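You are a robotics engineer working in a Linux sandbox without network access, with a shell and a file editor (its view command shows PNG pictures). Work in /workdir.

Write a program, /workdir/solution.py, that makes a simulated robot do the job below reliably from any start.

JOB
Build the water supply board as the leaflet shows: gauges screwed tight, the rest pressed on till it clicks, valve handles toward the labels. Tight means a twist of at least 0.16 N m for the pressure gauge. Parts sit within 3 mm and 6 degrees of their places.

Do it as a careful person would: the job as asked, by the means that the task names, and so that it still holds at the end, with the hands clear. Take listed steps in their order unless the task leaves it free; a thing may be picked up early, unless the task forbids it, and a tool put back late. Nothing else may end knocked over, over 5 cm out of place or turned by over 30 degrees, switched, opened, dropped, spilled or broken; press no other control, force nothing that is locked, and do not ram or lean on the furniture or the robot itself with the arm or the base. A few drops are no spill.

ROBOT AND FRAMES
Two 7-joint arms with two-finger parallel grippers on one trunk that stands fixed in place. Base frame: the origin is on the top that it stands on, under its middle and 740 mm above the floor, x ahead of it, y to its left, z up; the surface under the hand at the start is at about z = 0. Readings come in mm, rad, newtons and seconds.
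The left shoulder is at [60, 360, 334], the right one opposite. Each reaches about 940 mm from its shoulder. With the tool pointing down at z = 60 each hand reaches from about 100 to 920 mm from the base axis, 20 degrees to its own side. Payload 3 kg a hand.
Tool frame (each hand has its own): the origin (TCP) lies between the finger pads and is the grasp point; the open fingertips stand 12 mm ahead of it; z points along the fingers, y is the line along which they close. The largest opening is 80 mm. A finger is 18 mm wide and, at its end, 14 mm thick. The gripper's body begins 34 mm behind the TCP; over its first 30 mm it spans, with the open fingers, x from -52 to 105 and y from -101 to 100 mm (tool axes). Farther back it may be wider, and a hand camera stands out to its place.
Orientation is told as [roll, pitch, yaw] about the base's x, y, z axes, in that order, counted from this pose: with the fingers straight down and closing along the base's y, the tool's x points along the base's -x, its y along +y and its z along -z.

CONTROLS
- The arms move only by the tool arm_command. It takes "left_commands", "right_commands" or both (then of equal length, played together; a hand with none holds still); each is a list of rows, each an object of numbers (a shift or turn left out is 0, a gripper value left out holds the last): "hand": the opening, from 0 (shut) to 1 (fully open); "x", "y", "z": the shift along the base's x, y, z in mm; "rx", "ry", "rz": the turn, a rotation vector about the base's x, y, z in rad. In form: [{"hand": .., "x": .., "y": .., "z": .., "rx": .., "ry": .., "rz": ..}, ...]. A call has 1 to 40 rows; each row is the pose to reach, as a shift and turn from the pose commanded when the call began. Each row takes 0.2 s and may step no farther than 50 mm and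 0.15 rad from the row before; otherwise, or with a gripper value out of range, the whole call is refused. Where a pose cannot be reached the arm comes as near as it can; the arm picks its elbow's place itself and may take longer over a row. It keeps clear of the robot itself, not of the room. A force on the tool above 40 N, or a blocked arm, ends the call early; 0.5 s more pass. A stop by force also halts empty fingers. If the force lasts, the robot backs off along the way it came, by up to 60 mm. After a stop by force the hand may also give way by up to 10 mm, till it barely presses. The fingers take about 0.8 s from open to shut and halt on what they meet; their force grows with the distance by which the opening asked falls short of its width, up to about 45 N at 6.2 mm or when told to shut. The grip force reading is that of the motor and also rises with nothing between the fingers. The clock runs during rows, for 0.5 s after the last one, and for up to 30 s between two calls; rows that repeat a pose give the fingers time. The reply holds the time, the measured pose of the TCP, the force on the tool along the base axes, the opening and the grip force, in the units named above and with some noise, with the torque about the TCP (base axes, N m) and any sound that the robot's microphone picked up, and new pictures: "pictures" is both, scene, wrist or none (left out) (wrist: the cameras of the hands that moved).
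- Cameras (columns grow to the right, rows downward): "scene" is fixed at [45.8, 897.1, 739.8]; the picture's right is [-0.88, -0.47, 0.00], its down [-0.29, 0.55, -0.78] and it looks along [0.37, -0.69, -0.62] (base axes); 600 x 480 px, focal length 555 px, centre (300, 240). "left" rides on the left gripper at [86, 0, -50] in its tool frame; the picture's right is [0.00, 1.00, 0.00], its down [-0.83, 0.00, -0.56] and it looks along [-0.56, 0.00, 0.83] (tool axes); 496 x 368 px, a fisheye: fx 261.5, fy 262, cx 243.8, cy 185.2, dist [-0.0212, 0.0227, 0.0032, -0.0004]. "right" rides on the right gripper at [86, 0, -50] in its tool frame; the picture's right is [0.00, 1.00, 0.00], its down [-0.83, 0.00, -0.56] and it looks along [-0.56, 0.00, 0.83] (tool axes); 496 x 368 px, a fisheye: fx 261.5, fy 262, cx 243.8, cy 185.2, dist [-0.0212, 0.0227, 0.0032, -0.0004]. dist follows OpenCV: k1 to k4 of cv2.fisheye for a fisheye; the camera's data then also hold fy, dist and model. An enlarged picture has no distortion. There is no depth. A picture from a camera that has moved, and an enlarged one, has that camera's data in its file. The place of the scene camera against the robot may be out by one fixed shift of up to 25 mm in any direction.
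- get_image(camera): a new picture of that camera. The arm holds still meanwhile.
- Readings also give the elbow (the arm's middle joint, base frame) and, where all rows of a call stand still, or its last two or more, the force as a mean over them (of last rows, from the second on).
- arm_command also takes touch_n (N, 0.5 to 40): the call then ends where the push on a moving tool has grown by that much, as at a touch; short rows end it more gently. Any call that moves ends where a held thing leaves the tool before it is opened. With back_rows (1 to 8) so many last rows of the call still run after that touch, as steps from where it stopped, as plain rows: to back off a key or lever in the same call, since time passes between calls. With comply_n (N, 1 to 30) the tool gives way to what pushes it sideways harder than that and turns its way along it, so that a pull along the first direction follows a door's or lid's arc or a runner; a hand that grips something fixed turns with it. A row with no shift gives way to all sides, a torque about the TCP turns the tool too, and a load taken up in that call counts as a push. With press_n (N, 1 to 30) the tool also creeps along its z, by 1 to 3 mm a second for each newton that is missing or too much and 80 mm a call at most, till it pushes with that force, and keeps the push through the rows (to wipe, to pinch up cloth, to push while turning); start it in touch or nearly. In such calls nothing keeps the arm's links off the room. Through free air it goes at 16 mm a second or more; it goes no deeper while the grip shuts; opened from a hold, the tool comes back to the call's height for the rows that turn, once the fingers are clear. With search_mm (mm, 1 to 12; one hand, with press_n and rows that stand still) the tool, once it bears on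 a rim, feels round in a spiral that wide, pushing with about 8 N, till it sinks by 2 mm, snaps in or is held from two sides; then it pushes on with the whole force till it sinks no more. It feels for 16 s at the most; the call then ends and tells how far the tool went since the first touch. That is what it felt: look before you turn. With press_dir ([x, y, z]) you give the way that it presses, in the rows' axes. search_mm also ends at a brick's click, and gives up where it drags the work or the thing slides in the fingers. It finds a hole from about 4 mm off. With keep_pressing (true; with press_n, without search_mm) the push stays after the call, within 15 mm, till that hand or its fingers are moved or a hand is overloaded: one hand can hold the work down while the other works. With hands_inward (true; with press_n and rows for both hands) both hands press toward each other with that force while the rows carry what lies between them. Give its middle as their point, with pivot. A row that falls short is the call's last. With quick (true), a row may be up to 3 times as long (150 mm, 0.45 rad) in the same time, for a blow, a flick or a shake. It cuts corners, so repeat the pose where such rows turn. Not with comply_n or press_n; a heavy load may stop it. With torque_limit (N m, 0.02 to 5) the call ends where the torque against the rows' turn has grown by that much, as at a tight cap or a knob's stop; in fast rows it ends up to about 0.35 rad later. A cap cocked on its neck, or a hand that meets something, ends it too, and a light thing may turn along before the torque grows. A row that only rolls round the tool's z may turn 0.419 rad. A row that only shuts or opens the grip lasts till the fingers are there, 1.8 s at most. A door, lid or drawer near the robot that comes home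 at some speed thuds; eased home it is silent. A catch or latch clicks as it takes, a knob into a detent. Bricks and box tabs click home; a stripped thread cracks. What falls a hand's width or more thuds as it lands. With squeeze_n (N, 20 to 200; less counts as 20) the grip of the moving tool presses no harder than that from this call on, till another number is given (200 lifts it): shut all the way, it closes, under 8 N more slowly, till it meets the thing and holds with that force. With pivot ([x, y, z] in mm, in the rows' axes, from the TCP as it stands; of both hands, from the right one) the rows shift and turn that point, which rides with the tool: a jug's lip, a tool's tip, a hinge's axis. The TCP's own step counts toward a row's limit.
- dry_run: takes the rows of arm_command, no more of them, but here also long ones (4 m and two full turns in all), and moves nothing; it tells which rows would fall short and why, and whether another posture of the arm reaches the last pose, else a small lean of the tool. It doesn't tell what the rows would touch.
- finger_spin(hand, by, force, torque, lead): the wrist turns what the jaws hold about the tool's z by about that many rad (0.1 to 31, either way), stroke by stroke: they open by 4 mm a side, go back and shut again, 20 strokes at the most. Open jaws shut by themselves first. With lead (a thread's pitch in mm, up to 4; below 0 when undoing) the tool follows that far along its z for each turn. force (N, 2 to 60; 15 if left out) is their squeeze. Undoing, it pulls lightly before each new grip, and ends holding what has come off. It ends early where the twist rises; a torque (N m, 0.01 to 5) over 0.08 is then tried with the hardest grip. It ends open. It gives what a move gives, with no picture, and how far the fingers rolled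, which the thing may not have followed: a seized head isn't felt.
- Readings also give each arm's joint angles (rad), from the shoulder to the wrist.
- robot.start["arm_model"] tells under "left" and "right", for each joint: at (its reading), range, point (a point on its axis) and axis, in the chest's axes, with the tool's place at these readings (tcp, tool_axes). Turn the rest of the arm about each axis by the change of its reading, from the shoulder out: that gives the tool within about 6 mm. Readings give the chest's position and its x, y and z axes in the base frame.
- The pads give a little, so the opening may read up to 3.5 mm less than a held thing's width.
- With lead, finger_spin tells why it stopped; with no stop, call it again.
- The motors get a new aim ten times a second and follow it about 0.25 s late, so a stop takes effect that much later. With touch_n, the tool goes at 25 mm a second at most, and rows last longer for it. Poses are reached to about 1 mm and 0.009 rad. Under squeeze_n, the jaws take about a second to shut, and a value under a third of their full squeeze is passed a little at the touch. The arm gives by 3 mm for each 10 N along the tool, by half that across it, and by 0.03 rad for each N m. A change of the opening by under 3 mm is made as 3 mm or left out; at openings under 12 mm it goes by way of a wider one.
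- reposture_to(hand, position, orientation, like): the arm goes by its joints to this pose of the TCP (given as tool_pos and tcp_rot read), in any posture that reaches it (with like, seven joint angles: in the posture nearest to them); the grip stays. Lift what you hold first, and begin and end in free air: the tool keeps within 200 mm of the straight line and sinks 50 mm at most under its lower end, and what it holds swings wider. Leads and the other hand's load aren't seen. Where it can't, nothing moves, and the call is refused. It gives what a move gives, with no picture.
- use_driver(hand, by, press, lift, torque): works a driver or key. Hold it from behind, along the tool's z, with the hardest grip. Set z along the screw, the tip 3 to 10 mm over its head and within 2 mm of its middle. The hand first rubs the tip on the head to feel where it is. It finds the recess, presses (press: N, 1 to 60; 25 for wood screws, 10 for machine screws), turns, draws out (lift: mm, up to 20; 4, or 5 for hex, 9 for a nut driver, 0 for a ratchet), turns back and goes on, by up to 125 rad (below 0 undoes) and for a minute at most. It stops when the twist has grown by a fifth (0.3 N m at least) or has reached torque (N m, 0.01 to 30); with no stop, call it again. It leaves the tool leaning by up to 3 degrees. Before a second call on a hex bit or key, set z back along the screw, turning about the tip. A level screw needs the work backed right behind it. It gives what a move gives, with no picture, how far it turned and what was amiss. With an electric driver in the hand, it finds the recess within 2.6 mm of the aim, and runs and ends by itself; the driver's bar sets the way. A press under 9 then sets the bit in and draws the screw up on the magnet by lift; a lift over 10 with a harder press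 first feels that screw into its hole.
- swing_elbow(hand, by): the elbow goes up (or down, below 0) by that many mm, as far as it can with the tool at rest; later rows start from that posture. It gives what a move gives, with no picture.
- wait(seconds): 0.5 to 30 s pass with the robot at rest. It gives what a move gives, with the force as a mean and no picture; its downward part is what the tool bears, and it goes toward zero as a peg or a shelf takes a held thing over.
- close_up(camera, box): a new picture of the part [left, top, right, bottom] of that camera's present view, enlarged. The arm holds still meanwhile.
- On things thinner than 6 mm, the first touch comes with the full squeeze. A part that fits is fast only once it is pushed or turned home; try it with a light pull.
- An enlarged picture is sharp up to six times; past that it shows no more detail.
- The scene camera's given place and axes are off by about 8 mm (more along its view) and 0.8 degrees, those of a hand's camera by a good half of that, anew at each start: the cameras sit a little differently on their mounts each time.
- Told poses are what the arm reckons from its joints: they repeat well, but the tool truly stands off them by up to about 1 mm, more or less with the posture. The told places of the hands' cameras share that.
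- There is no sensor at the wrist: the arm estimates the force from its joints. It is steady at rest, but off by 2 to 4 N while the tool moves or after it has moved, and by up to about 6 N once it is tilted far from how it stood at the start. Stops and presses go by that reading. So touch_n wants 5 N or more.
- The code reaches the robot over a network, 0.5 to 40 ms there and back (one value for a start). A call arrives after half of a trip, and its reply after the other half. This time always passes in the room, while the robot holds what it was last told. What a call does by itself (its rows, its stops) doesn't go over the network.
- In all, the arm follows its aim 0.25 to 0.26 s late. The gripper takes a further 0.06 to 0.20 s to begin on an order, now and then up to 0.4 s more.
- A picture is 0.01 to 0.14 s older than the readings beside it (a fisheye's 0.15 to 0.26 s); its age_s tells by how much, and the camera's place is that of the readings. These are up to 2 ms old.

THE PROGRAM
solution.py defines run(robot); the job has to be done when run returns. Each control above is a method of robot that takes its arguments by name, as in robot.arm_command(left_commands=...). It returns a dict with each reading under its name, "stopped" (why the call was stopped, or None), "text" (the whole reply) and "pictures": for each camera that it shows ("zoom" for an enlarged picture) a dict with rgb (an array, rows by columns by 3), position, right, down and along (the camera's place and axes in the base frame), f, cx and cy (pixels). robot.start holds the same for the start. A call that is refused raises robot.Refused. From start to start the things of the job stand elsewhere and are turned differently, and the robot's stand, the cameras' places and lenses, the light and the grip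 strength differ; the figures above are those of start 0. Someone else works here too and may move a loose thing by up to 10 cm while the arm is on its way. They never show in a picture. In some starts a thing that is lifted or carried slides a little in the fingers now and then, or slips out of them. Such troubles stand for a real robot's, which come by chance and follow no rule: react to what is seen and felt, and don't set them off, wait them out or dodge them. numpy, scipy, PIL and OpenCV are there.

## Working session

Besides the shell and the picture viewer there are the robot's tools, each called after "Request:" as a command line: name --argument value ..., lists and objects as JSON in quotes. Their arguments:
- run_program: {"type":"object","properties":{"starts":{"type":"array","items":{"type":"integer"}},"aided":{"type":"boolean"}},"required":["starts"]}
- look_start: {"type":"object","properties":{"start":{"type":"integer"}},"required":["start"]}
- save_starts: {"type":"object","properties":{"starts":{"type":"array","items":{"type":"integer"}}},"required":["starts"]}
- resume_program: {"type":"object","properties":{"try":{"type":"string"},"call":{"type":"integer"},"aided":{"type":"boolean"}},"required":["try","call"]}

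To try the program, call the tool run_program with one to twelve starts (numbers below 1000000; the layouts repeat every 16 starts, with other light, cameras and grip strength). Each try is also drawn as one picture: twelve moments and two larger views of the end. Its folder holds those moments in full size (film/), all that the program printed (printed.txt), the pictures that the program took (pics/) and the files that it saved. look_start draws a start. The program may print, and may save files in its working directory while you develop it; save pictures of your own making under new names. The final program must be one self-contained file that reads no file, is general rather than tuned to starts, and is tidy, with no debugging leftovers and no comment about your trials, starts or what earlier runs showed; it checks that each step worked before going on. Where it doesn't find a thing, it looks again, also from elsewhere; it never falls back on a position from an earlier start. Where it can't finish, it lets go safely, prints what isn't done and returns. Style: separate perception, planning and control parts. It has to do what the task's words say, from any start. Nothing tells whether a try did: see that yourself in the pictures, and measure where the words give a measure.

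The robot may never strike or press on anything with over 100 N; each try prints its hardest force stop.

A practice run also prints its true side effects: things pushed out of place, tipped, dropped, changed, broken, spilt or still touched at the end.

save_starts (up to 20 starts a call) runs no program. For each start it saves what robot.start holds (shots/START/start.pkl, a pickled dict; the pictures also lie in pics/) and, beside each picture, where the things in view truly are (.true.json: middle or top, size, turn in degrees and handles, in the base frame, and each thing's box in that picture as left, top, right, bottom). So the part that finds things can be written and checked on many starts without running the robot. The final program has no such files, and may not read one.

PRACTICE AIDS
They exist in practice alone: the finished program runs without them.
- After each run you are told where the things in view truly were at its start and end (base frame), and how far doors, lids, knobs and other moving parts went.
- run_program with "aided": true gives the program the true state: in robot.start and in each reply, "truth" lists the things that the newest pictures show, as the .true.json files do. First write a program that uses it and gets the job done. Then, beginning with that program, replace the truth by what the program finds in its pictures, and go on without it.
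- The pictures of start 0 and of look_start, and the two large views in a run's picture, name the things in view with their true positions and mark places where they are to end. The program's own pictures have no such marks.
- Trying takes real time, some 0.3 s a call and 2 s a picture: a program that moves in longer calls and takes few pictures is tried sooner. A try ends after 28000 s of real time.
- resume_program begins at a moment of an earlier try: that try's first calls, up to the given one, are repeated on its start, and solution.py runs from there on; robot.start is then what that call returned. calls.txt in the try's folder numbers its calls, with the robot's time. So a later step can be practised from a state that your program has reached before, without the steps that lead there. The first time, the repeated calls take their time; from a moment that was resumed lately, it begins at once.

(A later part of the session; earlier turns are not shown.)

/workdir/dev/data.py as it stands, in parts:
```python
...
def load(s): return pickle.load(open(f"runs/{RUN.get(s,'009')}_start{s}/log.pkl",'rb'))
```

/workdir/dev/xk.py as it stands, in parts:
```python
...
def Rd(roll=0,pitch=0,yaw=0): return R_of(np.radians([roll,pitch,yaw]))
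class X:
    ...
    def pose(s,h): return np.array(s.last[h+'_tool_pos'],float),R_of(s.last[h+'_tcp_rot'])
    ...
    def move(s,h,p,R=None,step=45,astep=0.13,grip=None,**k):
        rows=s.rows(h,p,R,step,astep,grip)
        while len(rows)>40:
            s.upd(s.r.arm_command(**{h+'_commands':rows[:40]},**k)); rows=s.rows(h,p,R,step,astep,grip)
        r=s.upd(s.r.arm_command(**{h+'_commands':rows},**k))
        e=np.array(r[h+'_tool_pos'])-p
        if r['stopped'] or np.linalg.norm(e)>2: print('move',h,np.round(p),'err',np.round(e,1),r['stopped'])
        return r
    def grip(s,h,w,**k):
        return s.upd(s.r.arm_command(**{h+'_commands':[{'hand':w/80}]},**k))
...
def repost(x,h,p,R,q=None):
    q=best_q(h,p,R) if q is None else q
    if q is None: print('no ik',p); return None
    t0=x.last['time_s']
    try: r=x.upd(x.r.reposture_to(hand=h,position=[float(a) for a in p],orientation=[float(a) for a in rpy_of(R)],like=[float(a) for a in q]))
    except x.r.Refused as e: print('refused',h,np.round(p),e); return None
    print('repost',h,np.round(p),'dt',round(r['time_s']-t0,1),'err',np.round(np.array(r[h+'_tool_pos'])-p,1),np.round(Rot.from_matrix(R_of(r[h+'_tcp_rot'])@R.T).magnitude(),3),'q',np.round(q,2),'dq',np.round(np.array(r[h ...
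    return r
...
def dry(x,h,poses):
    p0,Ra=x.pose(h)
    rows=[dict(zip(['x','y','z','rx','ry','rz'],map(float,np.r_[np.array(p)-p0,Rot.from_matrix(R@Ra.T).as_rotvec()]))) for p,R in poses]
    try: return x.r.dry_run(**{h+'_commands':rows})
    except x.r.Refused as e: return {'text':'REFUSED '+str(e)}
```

View /workdir/my/sheet.png

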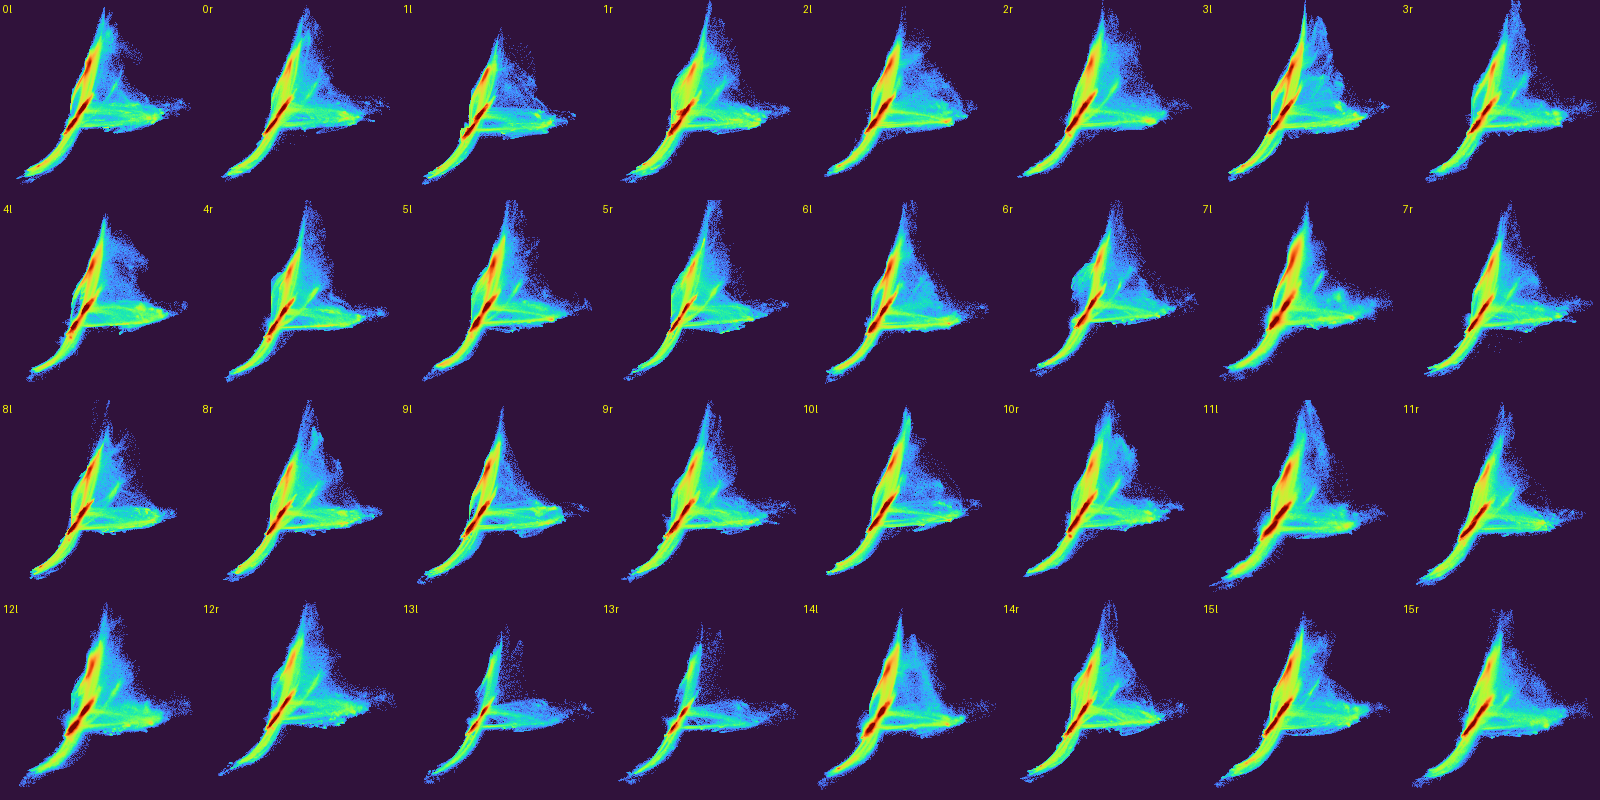

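```bash
cd /workdir; ls; ls dev runs my src; wc -l dev/*.py; cat dev/x_base.py
```

```text
dev
my
pics
runs
shots
solution.py
src
start0
dev:
cal_off.py
data.py
k1.py
sheet.py
x1.py
x2.py
x3.py
x4.py
x5.py
x_base.py
x_kin.py
x_view.py
xk.py

my:
brd.png
cal2.py
leaf.png
m0.png
m1.png
m2.png
m3.png
o.png
s0.png
sheet.png
t.py
truths.py

runs:
002_start7
003_start7
004_start7
005_start7
006_start7
007_start7
008_start0
008_start5
009_start1
009_start10
009_start11
009_start12
009_start13
009_start2
009_start3
009_start4
009_start6
009_start7
009_start8
009_start9
010_start14
010_start15

src:
   47 dev/cal_off.py
    3 dev/data.py
   24 dev/k1.py
   15 dev/sheet.py
   26 dev/x1.py
   32 dev/x2.py
   32 dev/x3.py
   12 dev/x4.py
   28 dev/x5.py
   42 dev/x_base.py
   53 dev/x_kin.py
   46 dev/x_view.py
  141 dev/xk.py
  501 total
import numpy as np, json, pickle, time, os
from scipy.spatial.transform import Rotation as Rot
R0=np.diag([-1.,1,-1])
def R_of(rpy): return Rot.from_euler('xyz',rpy).as_matrix()@R0
def rpy_of(R): return Rot.from_matrix(R@R0).as_euler('xyz')
def Rd(roll=0,pitch=0,yaw=0): return R_of(np.radians([roll,pitch,yaw]))
class X:
    def __init__(s,robot):
        s.r=robot; s.last=dict(robot.start); s.log=[]
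    def upd(s,r):
        s.last.update({k:v for k,v in r.items() if k!='pictures'}); return r
    def pose(s,h): return np.array(s.last[h+'_tool_pos'],float),R_of(s.last[h+'_tcp_rot'])
    def rows(s,h,p,R=None,step=45,astep=0.13,grip=None):
        p0,Ra=s.pose(h); R=Ra if R is None else R
        d=np.array(p,float)-p0; w=Rot.from_matrix(R@Ra.T).as_rotvec()
        n=max(1,int(np.ceil(max(np.linalg.norm(d)/step,np.linalg.norm(w)/astep))))
        rows=[dict(zip(['x','y','z','rx','ry','rz'],map(float,np.r_[d,w]*(i+1)/n))) for i in range(n)]
        if grip is not None:
            for r in rows: r['hand']=grip/80
        return rows
    def move(s,h,p,R=None,step=45,astep=0.13,grip=None,**k):
        rows=s.rows(h,p,R,step,astep,grip)
        while len(rows)>40:
            s.upd(s.r.arm_command(**{h+'_commands':rows[:40]},**k)); rows=s.rows(h,p,R,step,astep,grip)
        r=s.upd(s.r.arm_command(**{h+'_commands':rows},**k))
        e=np.array(r[h+'_tool_pos'])-p
        if r['stopped'] or np.linalg.norm(e)>2: print('move',h,np.round(p),'err',np.round(e,1),r['stopped'])
        return r
    def grip(s,h,w,**k):
        return s.upd(s.r.arm_command(**{h+'_commands':[{'hand':w/80}]},**k))
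    def pic(s,cam,tag=''):
        r=s.upd(s.r.get_image(camera=cam)); p=r['pictures'][cam]; s.keep(p,cam,tag,r); return p
    def zoom(s,cam,box,tag=''):
        r=s.upd(s.r.close_up(camera=cam,box=[int(round(b)) for b in box])); p=r['pictures']['zoom']; s.keep(p,cam,tag,r,box); return p
    def keep(s,p,cam,tag,r,box=None):
        s.log.append(dict(pic=p,cam=cam,tag=tag,box=box,state={k:v for k,v in s.last.items() if k not in('pictures','text','arm_model')},truth=r.get('truth')))
    def save(s): pickle.dump(s.log,open('log.pkl','wb'))
    def look(s,h,target,dist,pitch=0,yaw=0,roll=0):
        R=Rd(roll,pitch,yaw); cam=np.array(target)-dist*(R@np.array([-.562,0,.827]))
        return s.move(h,cam-R@np.array([86,0,-50.]),R)
    def zoomc(s,h,k,tag='',c=(244,185)):
        return s.zoom(h,[c[0]-248/k,c[1]-184/k,c[0]+248/k,c[1]+184/k],tag)
```

```bash
cd /workdir; cat dev/x_kin.py dev/x_view.py dev/data.py dev/sheet.py
```

```text
DH_A=(0,0,0,82.5,-82.5,0,88); DH_D=(334,0,316,0,384,0,0); DH_AL=np.radians([0,-90,90,90,-90,90,90])
QLO=np.array([-2.86234,-1.72788,-2.86234,0.10472,-2.86234,-0.57596,-3.64774]); QHI=np.array([2.86234,1.72788,2.86234,3.03687,2.86234,3.12414,2.07694])
SIDE={'left':-1,'right':1}
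FL=np.diag([-1.,-1,1,1]); FL[2,3]=207.3
def link(i,t):
    t=np.asarray(t,float); ca,sa,c,s=np.cos(DH_AL[i]),np.sin(DH_AL[i]),np.cos(t),np.sin(t)
    T=np.zeros(t.shape+(4,4)); T[...,0,0]=c;T[...,0,1]=-s;T[...,0,3]=DH_A[i]
    T[...,1,0]=s*ca;T[...,1,1]=c*ca;T[...,1,2]=-sa;T[...,1,3]=-sa*DH_D[i]
    T[...,2,0]=s*sa;T[...,2,1]=c*sa;T[...,2,2]=ca;T[...,2,3]=ca*DH_D[i];T[...,3,3]=1
    return T
def sgn(h): s=SIDE[h]; return np.array([s,1,s,-1,s,-1,s])
OFF=np.array([0,0,0,0,0,np.pi,0])
def base(h): T=np.eye(4); T[:3,3]=[60,-360*SIDE[h],0]; return T
def frames(h,q):
    t=np.asarray(q)*sgn(h)+OFF; T=np.broadcast_to(base(h),t.shape[:-1]+(4,4)); out=[T]
    for i in range(7): T=T@link(i,t[...,i]); out.append(T)
    out.append(T@FL); return np.stack(out,-3)
def ik(h,T,n=72):
    t7=np.linspace(QLO[6],QHI[6],n+2)[1:-1]*SIDE[h]
    T6=np.linalg.inv(base(h))@T@np.linalg.inv(FL)@np.linalg.inv(link(6,t7))
    s=np.einsum('nji,nj->ni',T6[:,:3,:3],[0,0,334.]-T6[:,:3,3])
    l1,l2=np.hypot(316,82.5),np.hypot(384,82.5)
    with np.errstate(invalid='ignore'):
        t4=np.arccos((l1**2+l2**2-(s**2).sum(1))/(2*l1*l2))+np.arctan2(316,82.5)+np.arctan2(384,82.5)-2*np.pi
        s5=np.einsum('nij,j->ni',np.linalg.inv(link(3,np.nan_to_num(t4))@link(4,0.)),[0,0,-316.,1])
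        b=np.arcsin(s5[:,2]/np.hypot(s[:,0],s[:,1]))
    out=[]
    for t6 in (b-np.arctan2(s[:,1],s[:,0]),np.pi-b-np.arctan2(s[:,1],s[:,0])):
        v=np.einsum('nij,nj->ni',link(5,t6)[:,:3,:3],s)
        t5=np.arctan2(s5[:,1],s5[:,0])-np.arctan2(v[:,1],v[:,0])
        R=T6[:,:3,:3]@(link(3,t4)@link(4,t5)@link(5,t6))[:,:3,:3].transpose(0,2,1)
        for k in (1,-1):
            out.append(np.stack([np.arctan2(k*R[:,1,2],k*R[:,0,2]),k*np.arccos(np.clip(R[:,2,2],-1,1)),np.arctan2(k*R[:,2,1],-k*R[:,2,0]),t4,t5,t6,t7],1))
    q=(np.concatenate(out)-OFF)*sgn(h); q=(q-QLO)%(2*np.pi)+QLO
    return q[np.all(q<=QHI,1)]
def TT(p,R): T=np.eye(4);T[:3,:3]=R;T[:3,3]=p;return T
def best_q(h,p,R):
    q=ik(h,TT(p,R))
    if not len(q): return None
    m=np.minimum(q-QLO,QHI-q)
    c=(1/(m+0.05)).sum(1)*0.2+0.3*q[:,2]**2+0.1*q[:,4]**2
    return q[np.argmin(c)]
def repost(x,h,p,R,q=None):
    q=best_q(h,p,R) if q is None else q
    if q is None: print('no ik',p); return None
    t0=x.last['time_s']
    try: r=x.upd(x.r.reposture_to(hand=h,position=[float(a) for a in p],orientation=[float(a) for a in rpy_of(R)],like=[float(a) for a in q]))
    except x.r.Refused as e: print('refused',h,np.round(p),e); return None
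    print('repost',h,np.round(p),'dt',round(r['time_s']-t0,1),'err',np.round(np.array(r[h+'_tool_pos'])-p,1),np.round(Rot.from_matrix(R_of(r[h+'_tcp_rot'])@R.T).magnitude(),3),'q',np.round(q,2),'dq',np.round(np.array(r[h+'_joint angles'])-q,2),r['stopped'])
    return r
def campose(target,dist,pitch=0,yaw=0,roll=0):
    R=Rd(roll,pitch,yaw); cam=np.array(target)-dist*(R@np.array([-.562,0,.827]))
    return cam-R@np.array([86,0,-50.]),R
import cv2
class View:
    def __init__(s,p,corr=None):
        s.p=p; s.rgb=p['rgb']; s.R0=np.array([p['right'],p['down'],p['along']],float); s.C0=np.array(p['position'],float)
        u,_,vt=np.linalg.svd(s.R0); s.R0=u@vt
        s.f=np.array([p['f'],p.get('fy',p['f'])]); s.c=np.array([p['cx'],p['cy']])-0.5; s.k=p.get('dist') if p.get('model')=='fisheye' else None
        s.set(np.zeros(6) if corr is None else corr)
    def set(s,c):
        s.R=Rot.from_rotvec(c[3:6]).as_matrix()@s.R0; s.C=s.C0+c[:3]@s.R0; return s
    def proj(s,P):
        q=(np.asarray(P,float)-s.C)@s.R.T
        if s.k is None: return q[...,:2]/q[...,2:]*s.f+s.c
        r=np.linalg.norm(q[...,:2],axis=-1)+1e-9; t=np.arctan2(r,q[...,2]); k=s.k
        td=t*(1+k[0]*t**2+k[1]*t**4+k[2]*t**6+k[3]*t**8)
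        return q[...,:2]*(td/r)[...,None]*s.f+s.c
    def ray(s,uv):
        m=(np.asarray(uv,float)-s.c)/s.f
        if s.k is None: d=np.concatenate([m,np.ones(m.shape[:-1]+(1,))],-1)
        else:
            td=np.linalg.norm(m,axis=-1)+1e-9; t=td.copy(); k=s.k
            for _ in range(8): t=td/(1+k[0]*t**2+k[1]*t**4+k[2]*t**6+k[3]*t**8)
            d=np.concatenate([m*(np.sin(t)/td)[...,None],np.cos(t)[...,None]],-1)
        d=d@s.R; return d/np.linalg.norm(d,axis=-1,keepdims=True)
    def at_z(s,uv,z):
        d=s.ray(uv); return s.C+d*((z-s.C[2])/d[...,2])[...,None]
    def plane(s,o,ex,ey,nx,ny):
        g=np.stack(np.meshgrid(np.arange(nx),np.arange(ny)),-1)
        P=np.asarray(o)+g[...,:1]*np.asarray(ex)+g[...,1:]*np.asarray(ey); uv=s.proj(P).astype(np.float32)
        return cv2.remap(s.rgb,uv[...,0],uv[...,1],cv2.INTER_LINEAR)
def tri(vs,uvs):
    A=np.zeros((3,3));b=np.zeros(3)
    for v,uv in zip(vs,uvs):
        d=v.ray(np.array(uv,float)); M=np.eye(3)-np.outer(d,d); A+=M; b+=M@v.C
    return np.linalg.solve(A,b)
def zoom_at(x,h,P,half,tag='',corr=None):
    p,R=x.pose(h)
    pic=dict(x.r.start['pictures'][h]); p0=np.array(x.r.start[h+'_tool_pos']); Ra=R_of(x.r.start[h+'_tcp_rot']); M=R@Ra.T
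    pic['position']=p+M@(pic['position']-p0)
    for k in('right','down','along'): pic[k]=M@pic[k]
    v=View(pic,corr); c=v.proj(np.array(P,float)); r=262*half/np.linalg.norm(np.array(P)-v.C)
    return x.zoom(h,[max(0,c[0]-r),max(0,c[1]-r),min(496,c[0]+r),min(368,c[1]+r)],tag)
def dry(x,h,poses):
    p0,Ra=x.pose(h)
    rows=[dict(zip(['x','y','z','rx','ry','rz'],map(float,np.r_[np.array(p)-p0,Rot.from_matrix(R@Ra.T).as_rotvec()]))) for p,R in poses]
    try: return x.r.dry_run(**{h+'_commands':rows})
    except x.r.Refused as e: return {'text':'REFUSED '+str(e)}
import pickle,glob,numpy as np
RUN={0:'008',5:'008',14:'010',15:'010'}
def load(s): return pickle.load(open(f"runs/{RUN.get(s,'009')}_start{s}/log.pkl",'rb'))
import sys,pickle,numpy as np
from PIL import Image, ImageDraw
def sheet(ims,out,cols=4,labels=None):
    w=max(i.shape[1] for i in ims); h=max(i.shape[0] for i in ims)
    rows=(len(ims)+cols-1)//cols
    M=Image.new('RGB',(w*min(cols,len(ims)),h*rows))
    d=ImageDraw.Draw(M)
    for j,i in enumerate(ims):
        M.paste(Image.fromarray(np.asarray(i).astype(np.uint8)),((j%cols)*w,(j//cols)*h))
        d.text(((j%cols)*w+3,(j//cols)*h+3),str(labels[j] if labels else j),fill=(255,255,0))
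    M.save(out)
if __name__=='__main__':
    L=pickle.load(open(sys.argv[1]+'/log.pkl','rb'))
    idx=[int(a) for a in sys.argv[3:]] or range(len(L))
    sheet([L[i]['pic']['rgb'] for i in idx],'my/sheet.png',int(sys.argv[2]),[f"{i} {L[i]['tag']}" for i in idx])
```

View /workdir/start0/pics/000_scene.png

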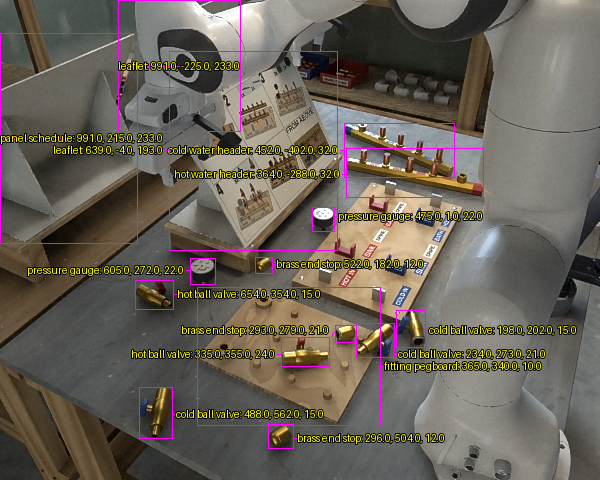

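```bash
cd /workdir; python3 dev/sheet.py runs/006_start7 4 0 3 4 5 6 7 8 10 11 12 13 14; python3 -c "
import json
for s in (0,7):
    t=json.load(open(f'shots/{s}/pics/000_scene.true.json'))
    print(json.dumps(t)[:2500])
"
```

```text
{"time_s": 0.0, "things": [{"name": "cold water header", "centre": [452.0, -402.0, 32.0], "size": [344.0, 28.0, 64.0], "yaw": 165.0, "tilt": 0, "foot_top_z": [0.0, 64.0], "box": [344, 123, 454, 177]}, {"name": "hot water header", "centre": [364.0, -288.0, 32.0], "size": [344.0, 28.0, 64.0], "yaw": 7.0, "tilt": 0, "foot_top_z": [0.0, 64.0], "box": [346, 148, 483, 197]}, {"name": "pressure gauge", "centre": [605.0, 272.0, 22.0], "size": [48.0, 48.0, 44.0], "yaw": -132.0, "tilt": 0, "foot_top_z": [0.0, 44.0], "box": [190, 258, 215, 284]}, {"name": "pressure gauge", "centre": [475.0, 1.0, 22.0], "size": [48.0, 48.0, 44.0], "yaw": 123.0, "tilt": 0, "foot_top_z": [0.0, 44.0], "box": [312, 207, 334, 231]}, {"name": "cold ball valve", "centre": [198.0, 202.0, 15.0], "size": [38.0, 44.0, 78.0], "yaw": -139.0, "tilt": 94, "foot_top_z": [-12.0, 42.0], "box": [396, 310, 425, 347]}, {"name": "cold ball valve", "centre": [488.0, 562.0, 15.0], "size": [38.0, 44.0, 78.0], "yaw": 15.0, "tilt": 94, "foot_top_z": [-12.0, 42.0], "box": [139, 387, 172, 438]}, {"name": "cold ball valve", "centre": [234.0, 273.0, 21.0], "size": [38.0, 44.0, 78.0], "yaw": 121.0, "tilt": 94, "foot_top_z": [-3.0, 44.0], "box": [356, 323, 394, 357]}, {"name": "hot ball valve", "centre": [654.0, 354.0, 15.0], "size": [38.0, 44.0, 78.0], "yaw": 101.0, "tilt": 94, "foot_top_z": [-12.0, 42.0], "box": [135, 280, 173, 309]}, {"name": "hot ball valve", "centre": [335.0, 355.0, 24.0], "size": [38.0, 44.0, 78.0], "yaw": 141.0, "tilt": 94, "foot_top_z": [-3.0, 51.0], "box": [281, 337, 329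, 366]}, {"name": "brass end stop", "centre": [293.0, 279.0, 21.0], "size": [24.0, 24.0, 31.0], "yaw": 141.0, "tilt": 90, "foot_top_z": [6.0, 37.0], "box": [335, 325, 356, 342]}, {"name": "brass end stop", "centre": [296.0, 504.0, 12.0], "size": [24.0, 24.0, 31.0], "yaw": -116.0, "tilt": 90, "foot_top_z": [0.0, 24.0], "box": [268, 424, 293, 448]}, {"name": "brass end stop", "centre": [522.0, 182.0, 12.0], "size": [24.0, 24.0, 31.0], "yaw": -107.0, "tilt": 90, "foot_top_z": [0.0, 24.0], "box": [255, 257, 272, 273]}, {"name": "leaflet", "centre": [639.0, -4.0, 193.0], "size": [420.0, 193.0, 265.0], "yaw": -91.0, "tilt": 0, "foot_top_z": [60.0, 325.0], "box": [169, 51, 337, 250]}, {"name": "fitting pegboard", "centre": [365.0, 340.0, 10.0], "size": [200.0, 266.0, 20.0], "yaw": -90.0, "tilt": 0, "foot_top_z": [0.0, 21.0], "box": [197, 287, 380, 425]}, {"name": "leaflet", "centre": [991.0, -225.0, 233.0], "size": [420.0, 193.0, 26
{"time_s": 0.0, "things": [{"name": "cold water header", "centre": [318.0, -410.0, 32.0], "size": [344.0, 28.0, 64.0], "yaw": 10.0, "tilt": 0, "foot_top_z": [0.0, 64.0], "box": [457, 177, 531, 326]}, {"name": "hot water header", "centre": [454.0, -276.0, 32.0], "size": [344.0, 28.0, 64.0], "yaw": 176.0, "tilt": 0, "foot_top_z": [0.0, 64.0], "box": [407, 128, 438, 274]}, {"name": "pressure gauge", "centre": [396.0, 520.0, 22.0], "size": [48.0, 48.0, 44.0], "yaw": -10.0, "tilt": 0, "foot_top_z": [0.0, 44.0], "box": [51, 251, 78, 273]}, {"name": "pressure gauge", "centre": [374.0, 306.0, 31.0], "size": [48.0, 48.0, 44.0], "yaw": -8.0, "tilt": 0, "foot_top_z": [9.0, 53.0], "box": [151, 247, 176, 271]}, {"name": "cold ball valve", "centre": [402.0, 368.0, 25.0], "size": [38.0, 44.0, 78.0], "yaw": 0.0, "tilt": 87, "foot_top_z": [-1.0, 51.0], "box": [117,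 239, 155, 264]}, {"name": "cold ball valve", "centre": [467.0, 121.0, 19.0], "size": [38.0, 44.0, 78.0], "yaw": -8.0, "tilt": 80, "foot_top_z": [-8.0, 47.0], "box": [232, 194, 257, 226]}, {"name": "cold ball valve", "centre": [387.0, 229.0, 23.0], "size": [38.0, 44.0, 78.0], "yaw": 130.0, "tilt": 101, "foot_top_z": [-7.0, 53.0], "box": [182, 241, 219, 262]}, {"name": "hot ball valve", "centre": [146.0, 242.0, 15.0], "size": [38.0, 44.0, 78.0], "yaw": 145.0, "tilt": 94, "foot_top_z": [-12.0, 42.0], "box": [184, 351, 223, 377]}, {"name": "hot ball valve", "centre": [558.0, 251.0, 15.0], "size": [38.0, 44.0, 78.0], "yaw": 107.0, "tilt": 94, "foot_top_z": [-12.0, 42.0], "box": [176, 165, 197, 199]}, {"name": "brass end stop", "centre": [466.0, 188.0, 12.0], "size": [24.0, 24.0, 31.0], "yaw": -46.0, "tilt": 90, "foot_top_z": [0.0, 24.0], "box": [210, 208, 225, 224]}, {"name": "brass end stop", "centre": [289.0, 525.0, 12.0], "size": [24.0, 24.0, 31.0], "yaw": -78.0, "tilt": 90, "foot_top_z": [0.0, 24.0], "box": [57, 305, 76, 319]}, {"name": "brass end stop", "centre": [104.0, 202.0, 12.0], "size": [24.0, 24.0, 31.0], "yaw": -112.0, "tilt": 90, "foot_top_z": [0.0, 24.0], "box": [215, 376, 233, 391]}, {"name": "leaflet", "centre": [639.0, -5.0, 193.0], "size": [420.0, 193.0, 265.0], "yaw": -90.0, "tilt": 0, "foot_top_z": [60.0, 325.0], "box": [172, 22, 403, 177]}, {"name": "fitting pegboard", "centre": [365.0, 340.0, 10.0], "size": [200.0, 266.0, 20.0], "yaw": -90.0, "tilt": 0, "foot_top_z": [0.0, 21.0], "box": [105, 207, 202, 335]}, {"name": "leaflet", "centre": [991.0, -225.0, 233.0], "size": [420.0, 193.0, 265.0], "
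```

View /workdir/my/sheet.png

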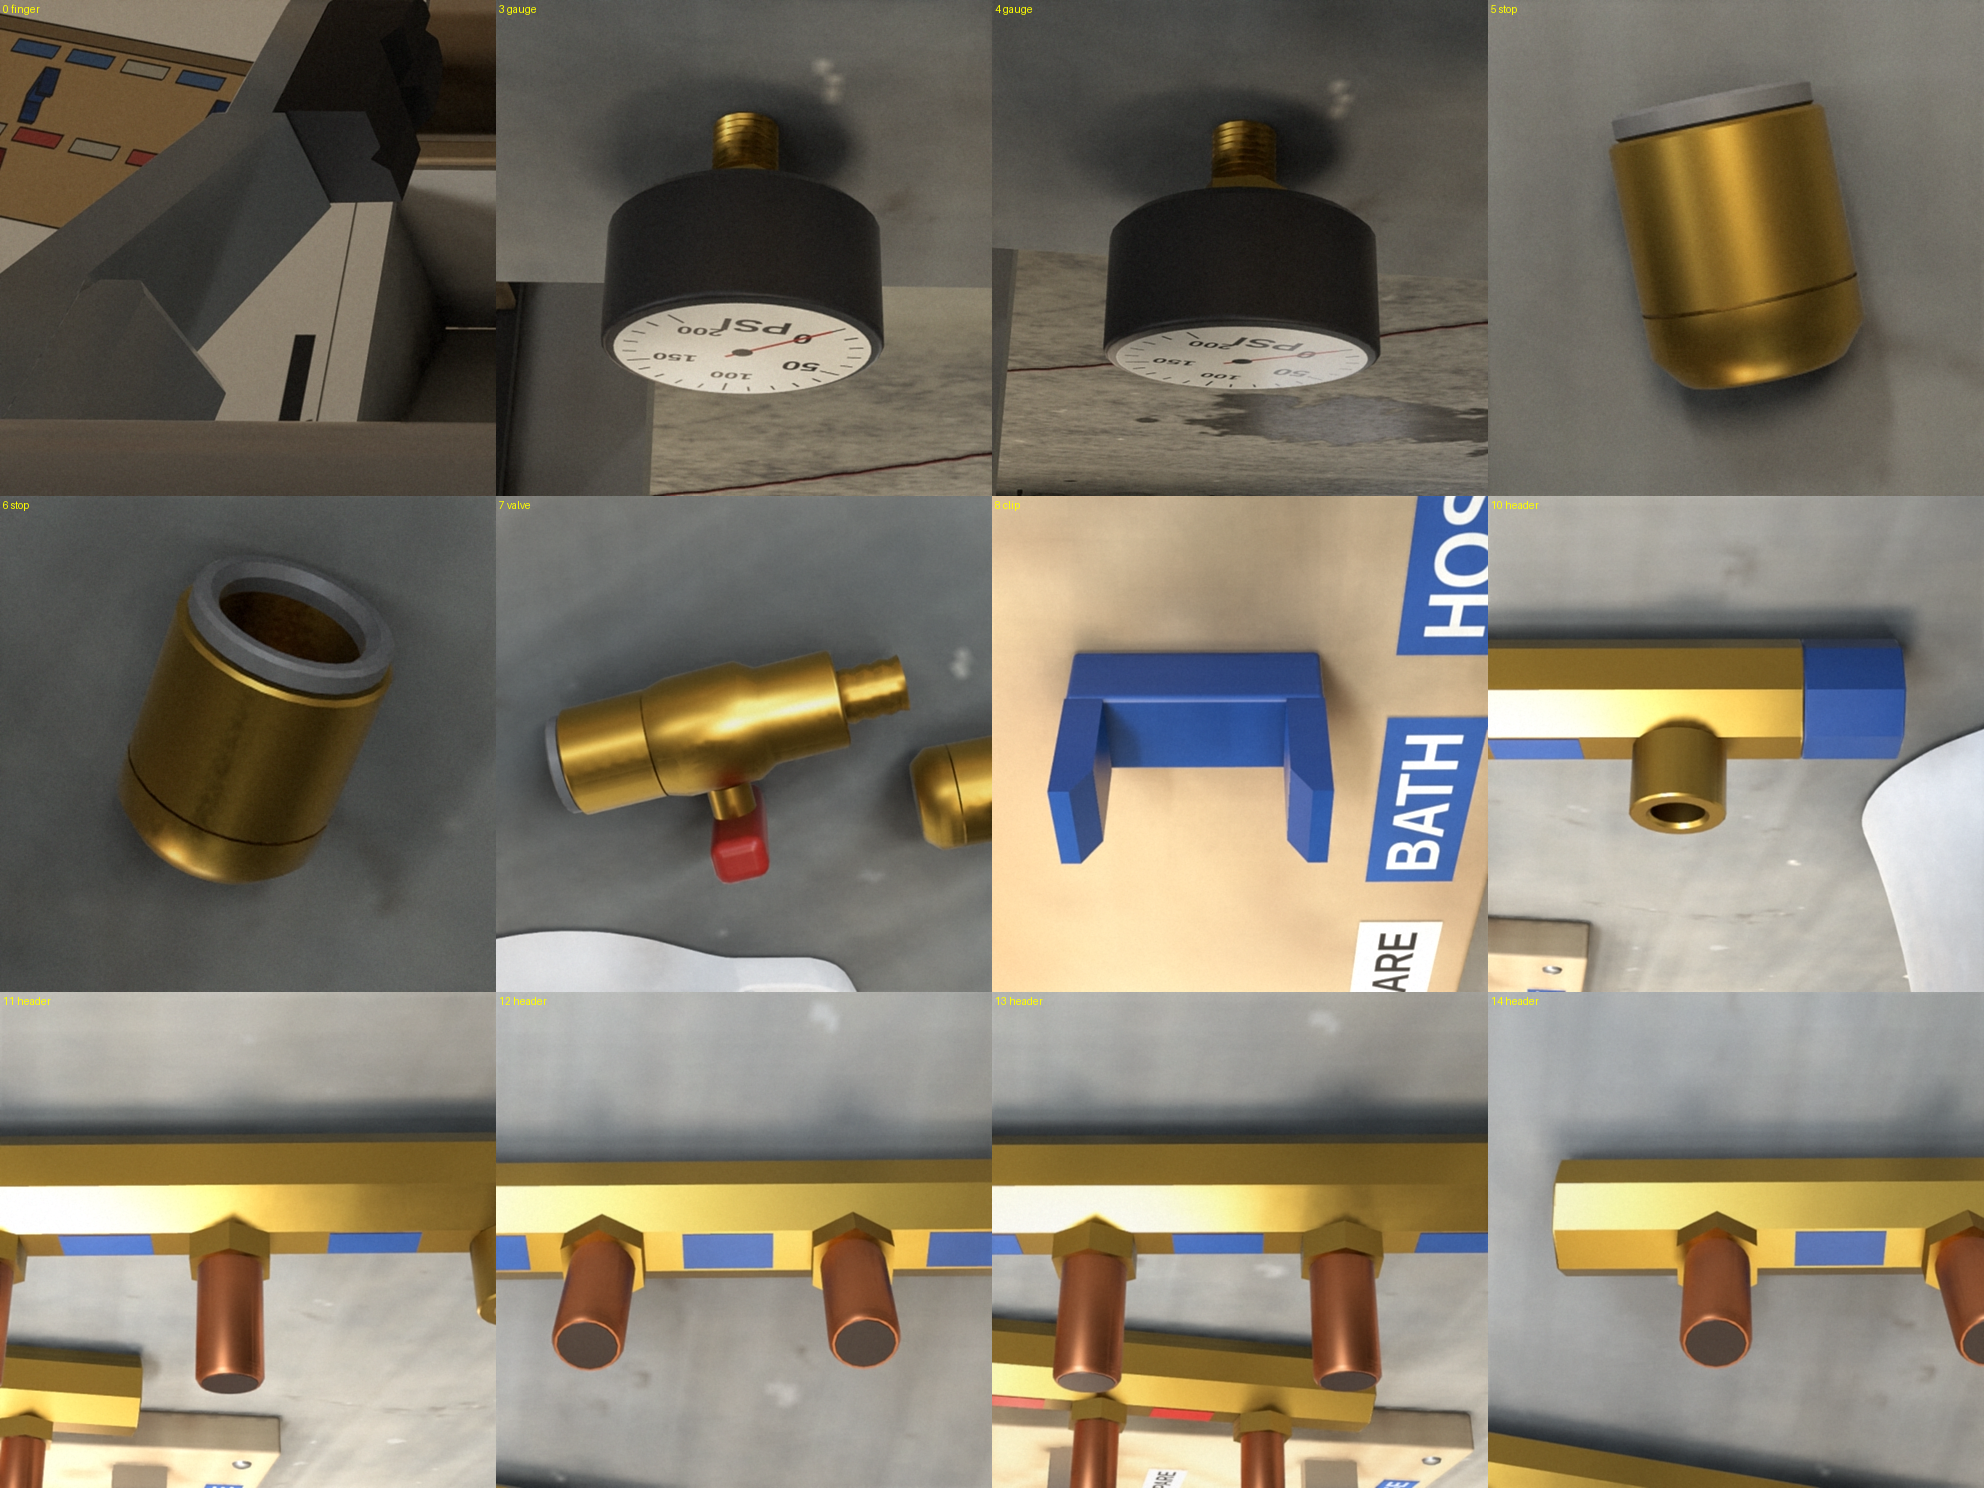

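```bash
cd /workdir; cat > dev/x6.py <<'EOF'
def frame_zx(z,xx):
    z=np.array(z,float);z/=np.linalg.norm(z);xx=np.array(xx,float);xx=xx-z*(xx@z);xx/=np.linalg.norm(xx)
    return np.stack([xx,np.cross(z,xx),z],1)
def run(robot):
    x=X(robot)
    for h,m in(('left',1),('right',-1)):
        p,R=x.pose(h); x.move(h,[min(p[0],480),p[1],420],R)
    H=np.array([380,0,330.])
    a=np.array([0,-1,1])/2**.5; u=np.array([0,1,1])/2**.5; ex=np.array([1.,0,0])
    for th,cam in((0,-1),(20,-1),(0,1),(40,1)):
        t=np.radians(th); zg=-(u*np.cos(t)-a*np.sin(t))
        Rg=frame_zx(zg,cam*a)
        repost(x,'right',np.array([380,-330,420.]),Rd(0,0,0))
        if repost(x,'left',H,Rg) is None: continue
        x.grip('left',24)
        for name,xr in(('cam away',-u),('cam toward',u),('perp',-ex)):
            Rr=frame_zx(-a,xr)
            if repost(x,'right',H+a*150,Rr) is None: continue
            for w in (40,24):
                x.grip('right',w)
                r=dry(x,'right',[(H+a*s,Rr) for s in (100,60,50,40,30,25,20,15,10,5,0)])
                print(th,cam,name,w,r['text'][:420].replace('\n',' '))
EOF
cat dev/xk.py dev/x6.py > solution.py
```

```text
(no output)
```

Request:
run_program --starts '[7]' --aided true

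```text
start 7: the program ran to its end; ended at 91 s after 74 calls; force stops 0; side effects: none; picture: runs/011_start7/film.png
truly, at the start (base frame, mm): cold water header middle [318.0, -410.0, 32.0], turned 10.0 degrees; hot water header middle [454.0, -276.0, 32.0], turned 176.0 degrees; pressure gauge middle [396.0, 520.0, 22.0], turned -10.0 degrees; pressure gauge middle [374.0, 306.0, 31.0], turned -8.0 degrees; cold ball valve middle [402.0, 368.0, 25.0], turned 0.0 degrees; cold ball valve middle [467.0, 121.0, 19.0], turned -8.0 degrees; cold ball valve middle [387.0, 229.0, 23.0], turned 130.0 degrees; hot ball valve middle [146.0, 242.0, 15.0], turned 145.0 degrees; hot ball valve middle [558.0, 251.0, 15.0], turned 107.0 degrees; brass end stop middle [466.0, 188.0, 12.0], turned -46.0 degrees; brass end stop middle [289.0, 525.0, 12.0], turned -78.0 degrees; brass end stop middle [104.0, 202.0, 12.0], turned -112.0 degrees; leaflet middle [639.0, -5.0, 193.0], turned -90.0 degrees; fitting pegboard middle [365.0, 340.0, 10.0], turned -90.0 degrees; leaflet middle [991.0, -225.0, 233.0], turned 90.0 degrees
truly, at the end (base frame, mm): cold water header middle [318.0, -410.0, 32.0], turned 10.0 degrees; hot water header middle [454.0, -276.0, 32.0], turned 176.0 degrees; pressure gauge middle [396.0, 520.0, 22.0], turned -10.0 degrees; pressure gauge middle [374.0, 306.0, 31.0], turned -8.0 degrees; cold ball valve middle [402.0, 368.0, 25.0], turned 0.0 degrees; cold ball valve middle [467.0, 121.0, 19.0], turned -8.0 degrees; cold ball valve middle [387.0, 229.0, 23.0], turned 130.0 degrees; hot ball valve middle [146.0, 242.0, 15.0], turned 145.0 degrees; hot ball valve middle [558.0, 251.0, 15.0], turned 107.0 degrees;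 brass end stop middle [466.0, 188.0, 12.0], turned -46.0 degrees; brass end stop middle [289.0, 525.0, 12.0], turned -78.0 degrees; brass end stop middle [104.0, 202.0, 12.0], turned -112.0 degrees; leaflet middle [639.0, -5.0, 193.0], turned -90.0 degrees
each
repost right [ 380. -106.  436.] dt 4.8 err [-0.2 -0.2  0.5] 0.004 q [ 0.17 -0.69  0.2   2.58  0.97  1.15  1.53] dq [ 0. -0.  0.  0.  0.  0. -0.] None
20 -1 cam toward 40 every row is in reach
20 -1 cam toward 24 every row is in reach
repost right [ 380. -106.  436.] dt 2.7 err [ 0.1 -0.3  0.4] 0.002 q [ 0.41 -0.68  0.01  2.59  0.85  1.04  0.04] dq [-0.  0.  0. -0.  0.  0. -0.] None
20 -1 perp 40 every row is in reach
20 -1 perp 24 every row is in reach
repost right [ 380. -330.  420.] dt 1.8 err [ 0.3 -0.7  0.3] 0.004 q [-0.01 -0.77  0.08  2.53  0.05  1.38  0.04] dq [ 0. -0. -0.  0. -0. -0.  0.] None
repost left [380.   0. 330.] dt 5.5 err [-0.3  0.3  0.3] 0.005 q [ 0.69 -0.35  0.06  2.59  1.14  0.62  1.45] dq [-0.03 -0.    0.02 -0.    0.01  0.01 -0.01] None
repost right [ 380. -106.  436.] dt 2.9 err [ 0.1 -0.4 -0.2] 0.004 q [ 0.42 -0.68  0.    2.59  0.85  1.04 -1.53] dq [-0.01 -0.    0.01  0.    0.01  0.   -0.01] None
0 1 cam away 40 every row is in reach
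0 1 cam away 24 every row is in reach
repost right [ 380. -106.  436.] dt 4.8 err [-0.3 -0.2  0.2] 0.004 q [ 0.17 -0.69  0.2   2.58  0.97  1.15  1.53] dq [-0. -0.  0. -0.  0.  0. -0.] None
0 1 cam toward 40 every row is in reach
0 1 cam toward 24 every row is in reach
repost right [ 380. -106.  436.] dt 2.7 err [-0.1  0.1 -0.1] 0.004 q [ 0.41 -0.68  0.01  2.59  0.85  1.04  0.04] dq [-0.01 -0.    0.01  0.    0.    0.   -0.  ] None
0 1 perp 40 every row is in reach
0 1 perp 24 every row is in reach
repost right [ 380. -330.  420.] dt 1.7 err [0.  0.  0.2] 0.007 q [-0.01 -0.77  0.08  2.53  0.05  1.38  0.04] dq [ 0.01 -0.   -0.01  0.   -0.   -0.   -0.  ] None
repost left [380.   0. 330.] dt 1.9 err [-0.3 -0.1 -0.1] 0.002 q [ 0.23 -0.26  0.3   2.7   1.97  1.23  0.67] dq [ 0.01  0.   -0.01  0.    0.   -0.   -0.  ] None
repost right [ 380. -106.  436.] dt 2.8 err [-0.2 -0.   0. ] 0.004 q [ 0.42 -0.68  0.    2.59  0.85  1.04 -1.53] dq [-0.01 -0.    0.01  0.    0.    0.   -0.01] None
40 1 cam away 40 every row is in reach
40 1 cam away 24 every row is in reach
repost right [ 380. -106.  436.] dt 4.8 err [-0.1 -0.4  0.4] 0.004 q [ 0.17 -0.69  0.2   2.58  0.97  1.15  1.53] dq [ 0. -0. -0.  0. -0. -0.  0.] None
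40 1 cam toward 40 every row is in reach
40 1 cam toward 24 every row is in reach
repost right [ 380. -106.  436.] dt 2.7 err [-0.5  0.1  0. ] 0.002 q [ 0.41 -0.68  0.01  2.59  0.85  1.04  0.04] dq [ 0. -0.  0.  0.  0. -0.  0.] None
40 1 perp 40 every row is in reach
40 1 perp 24 every row is in reach
```

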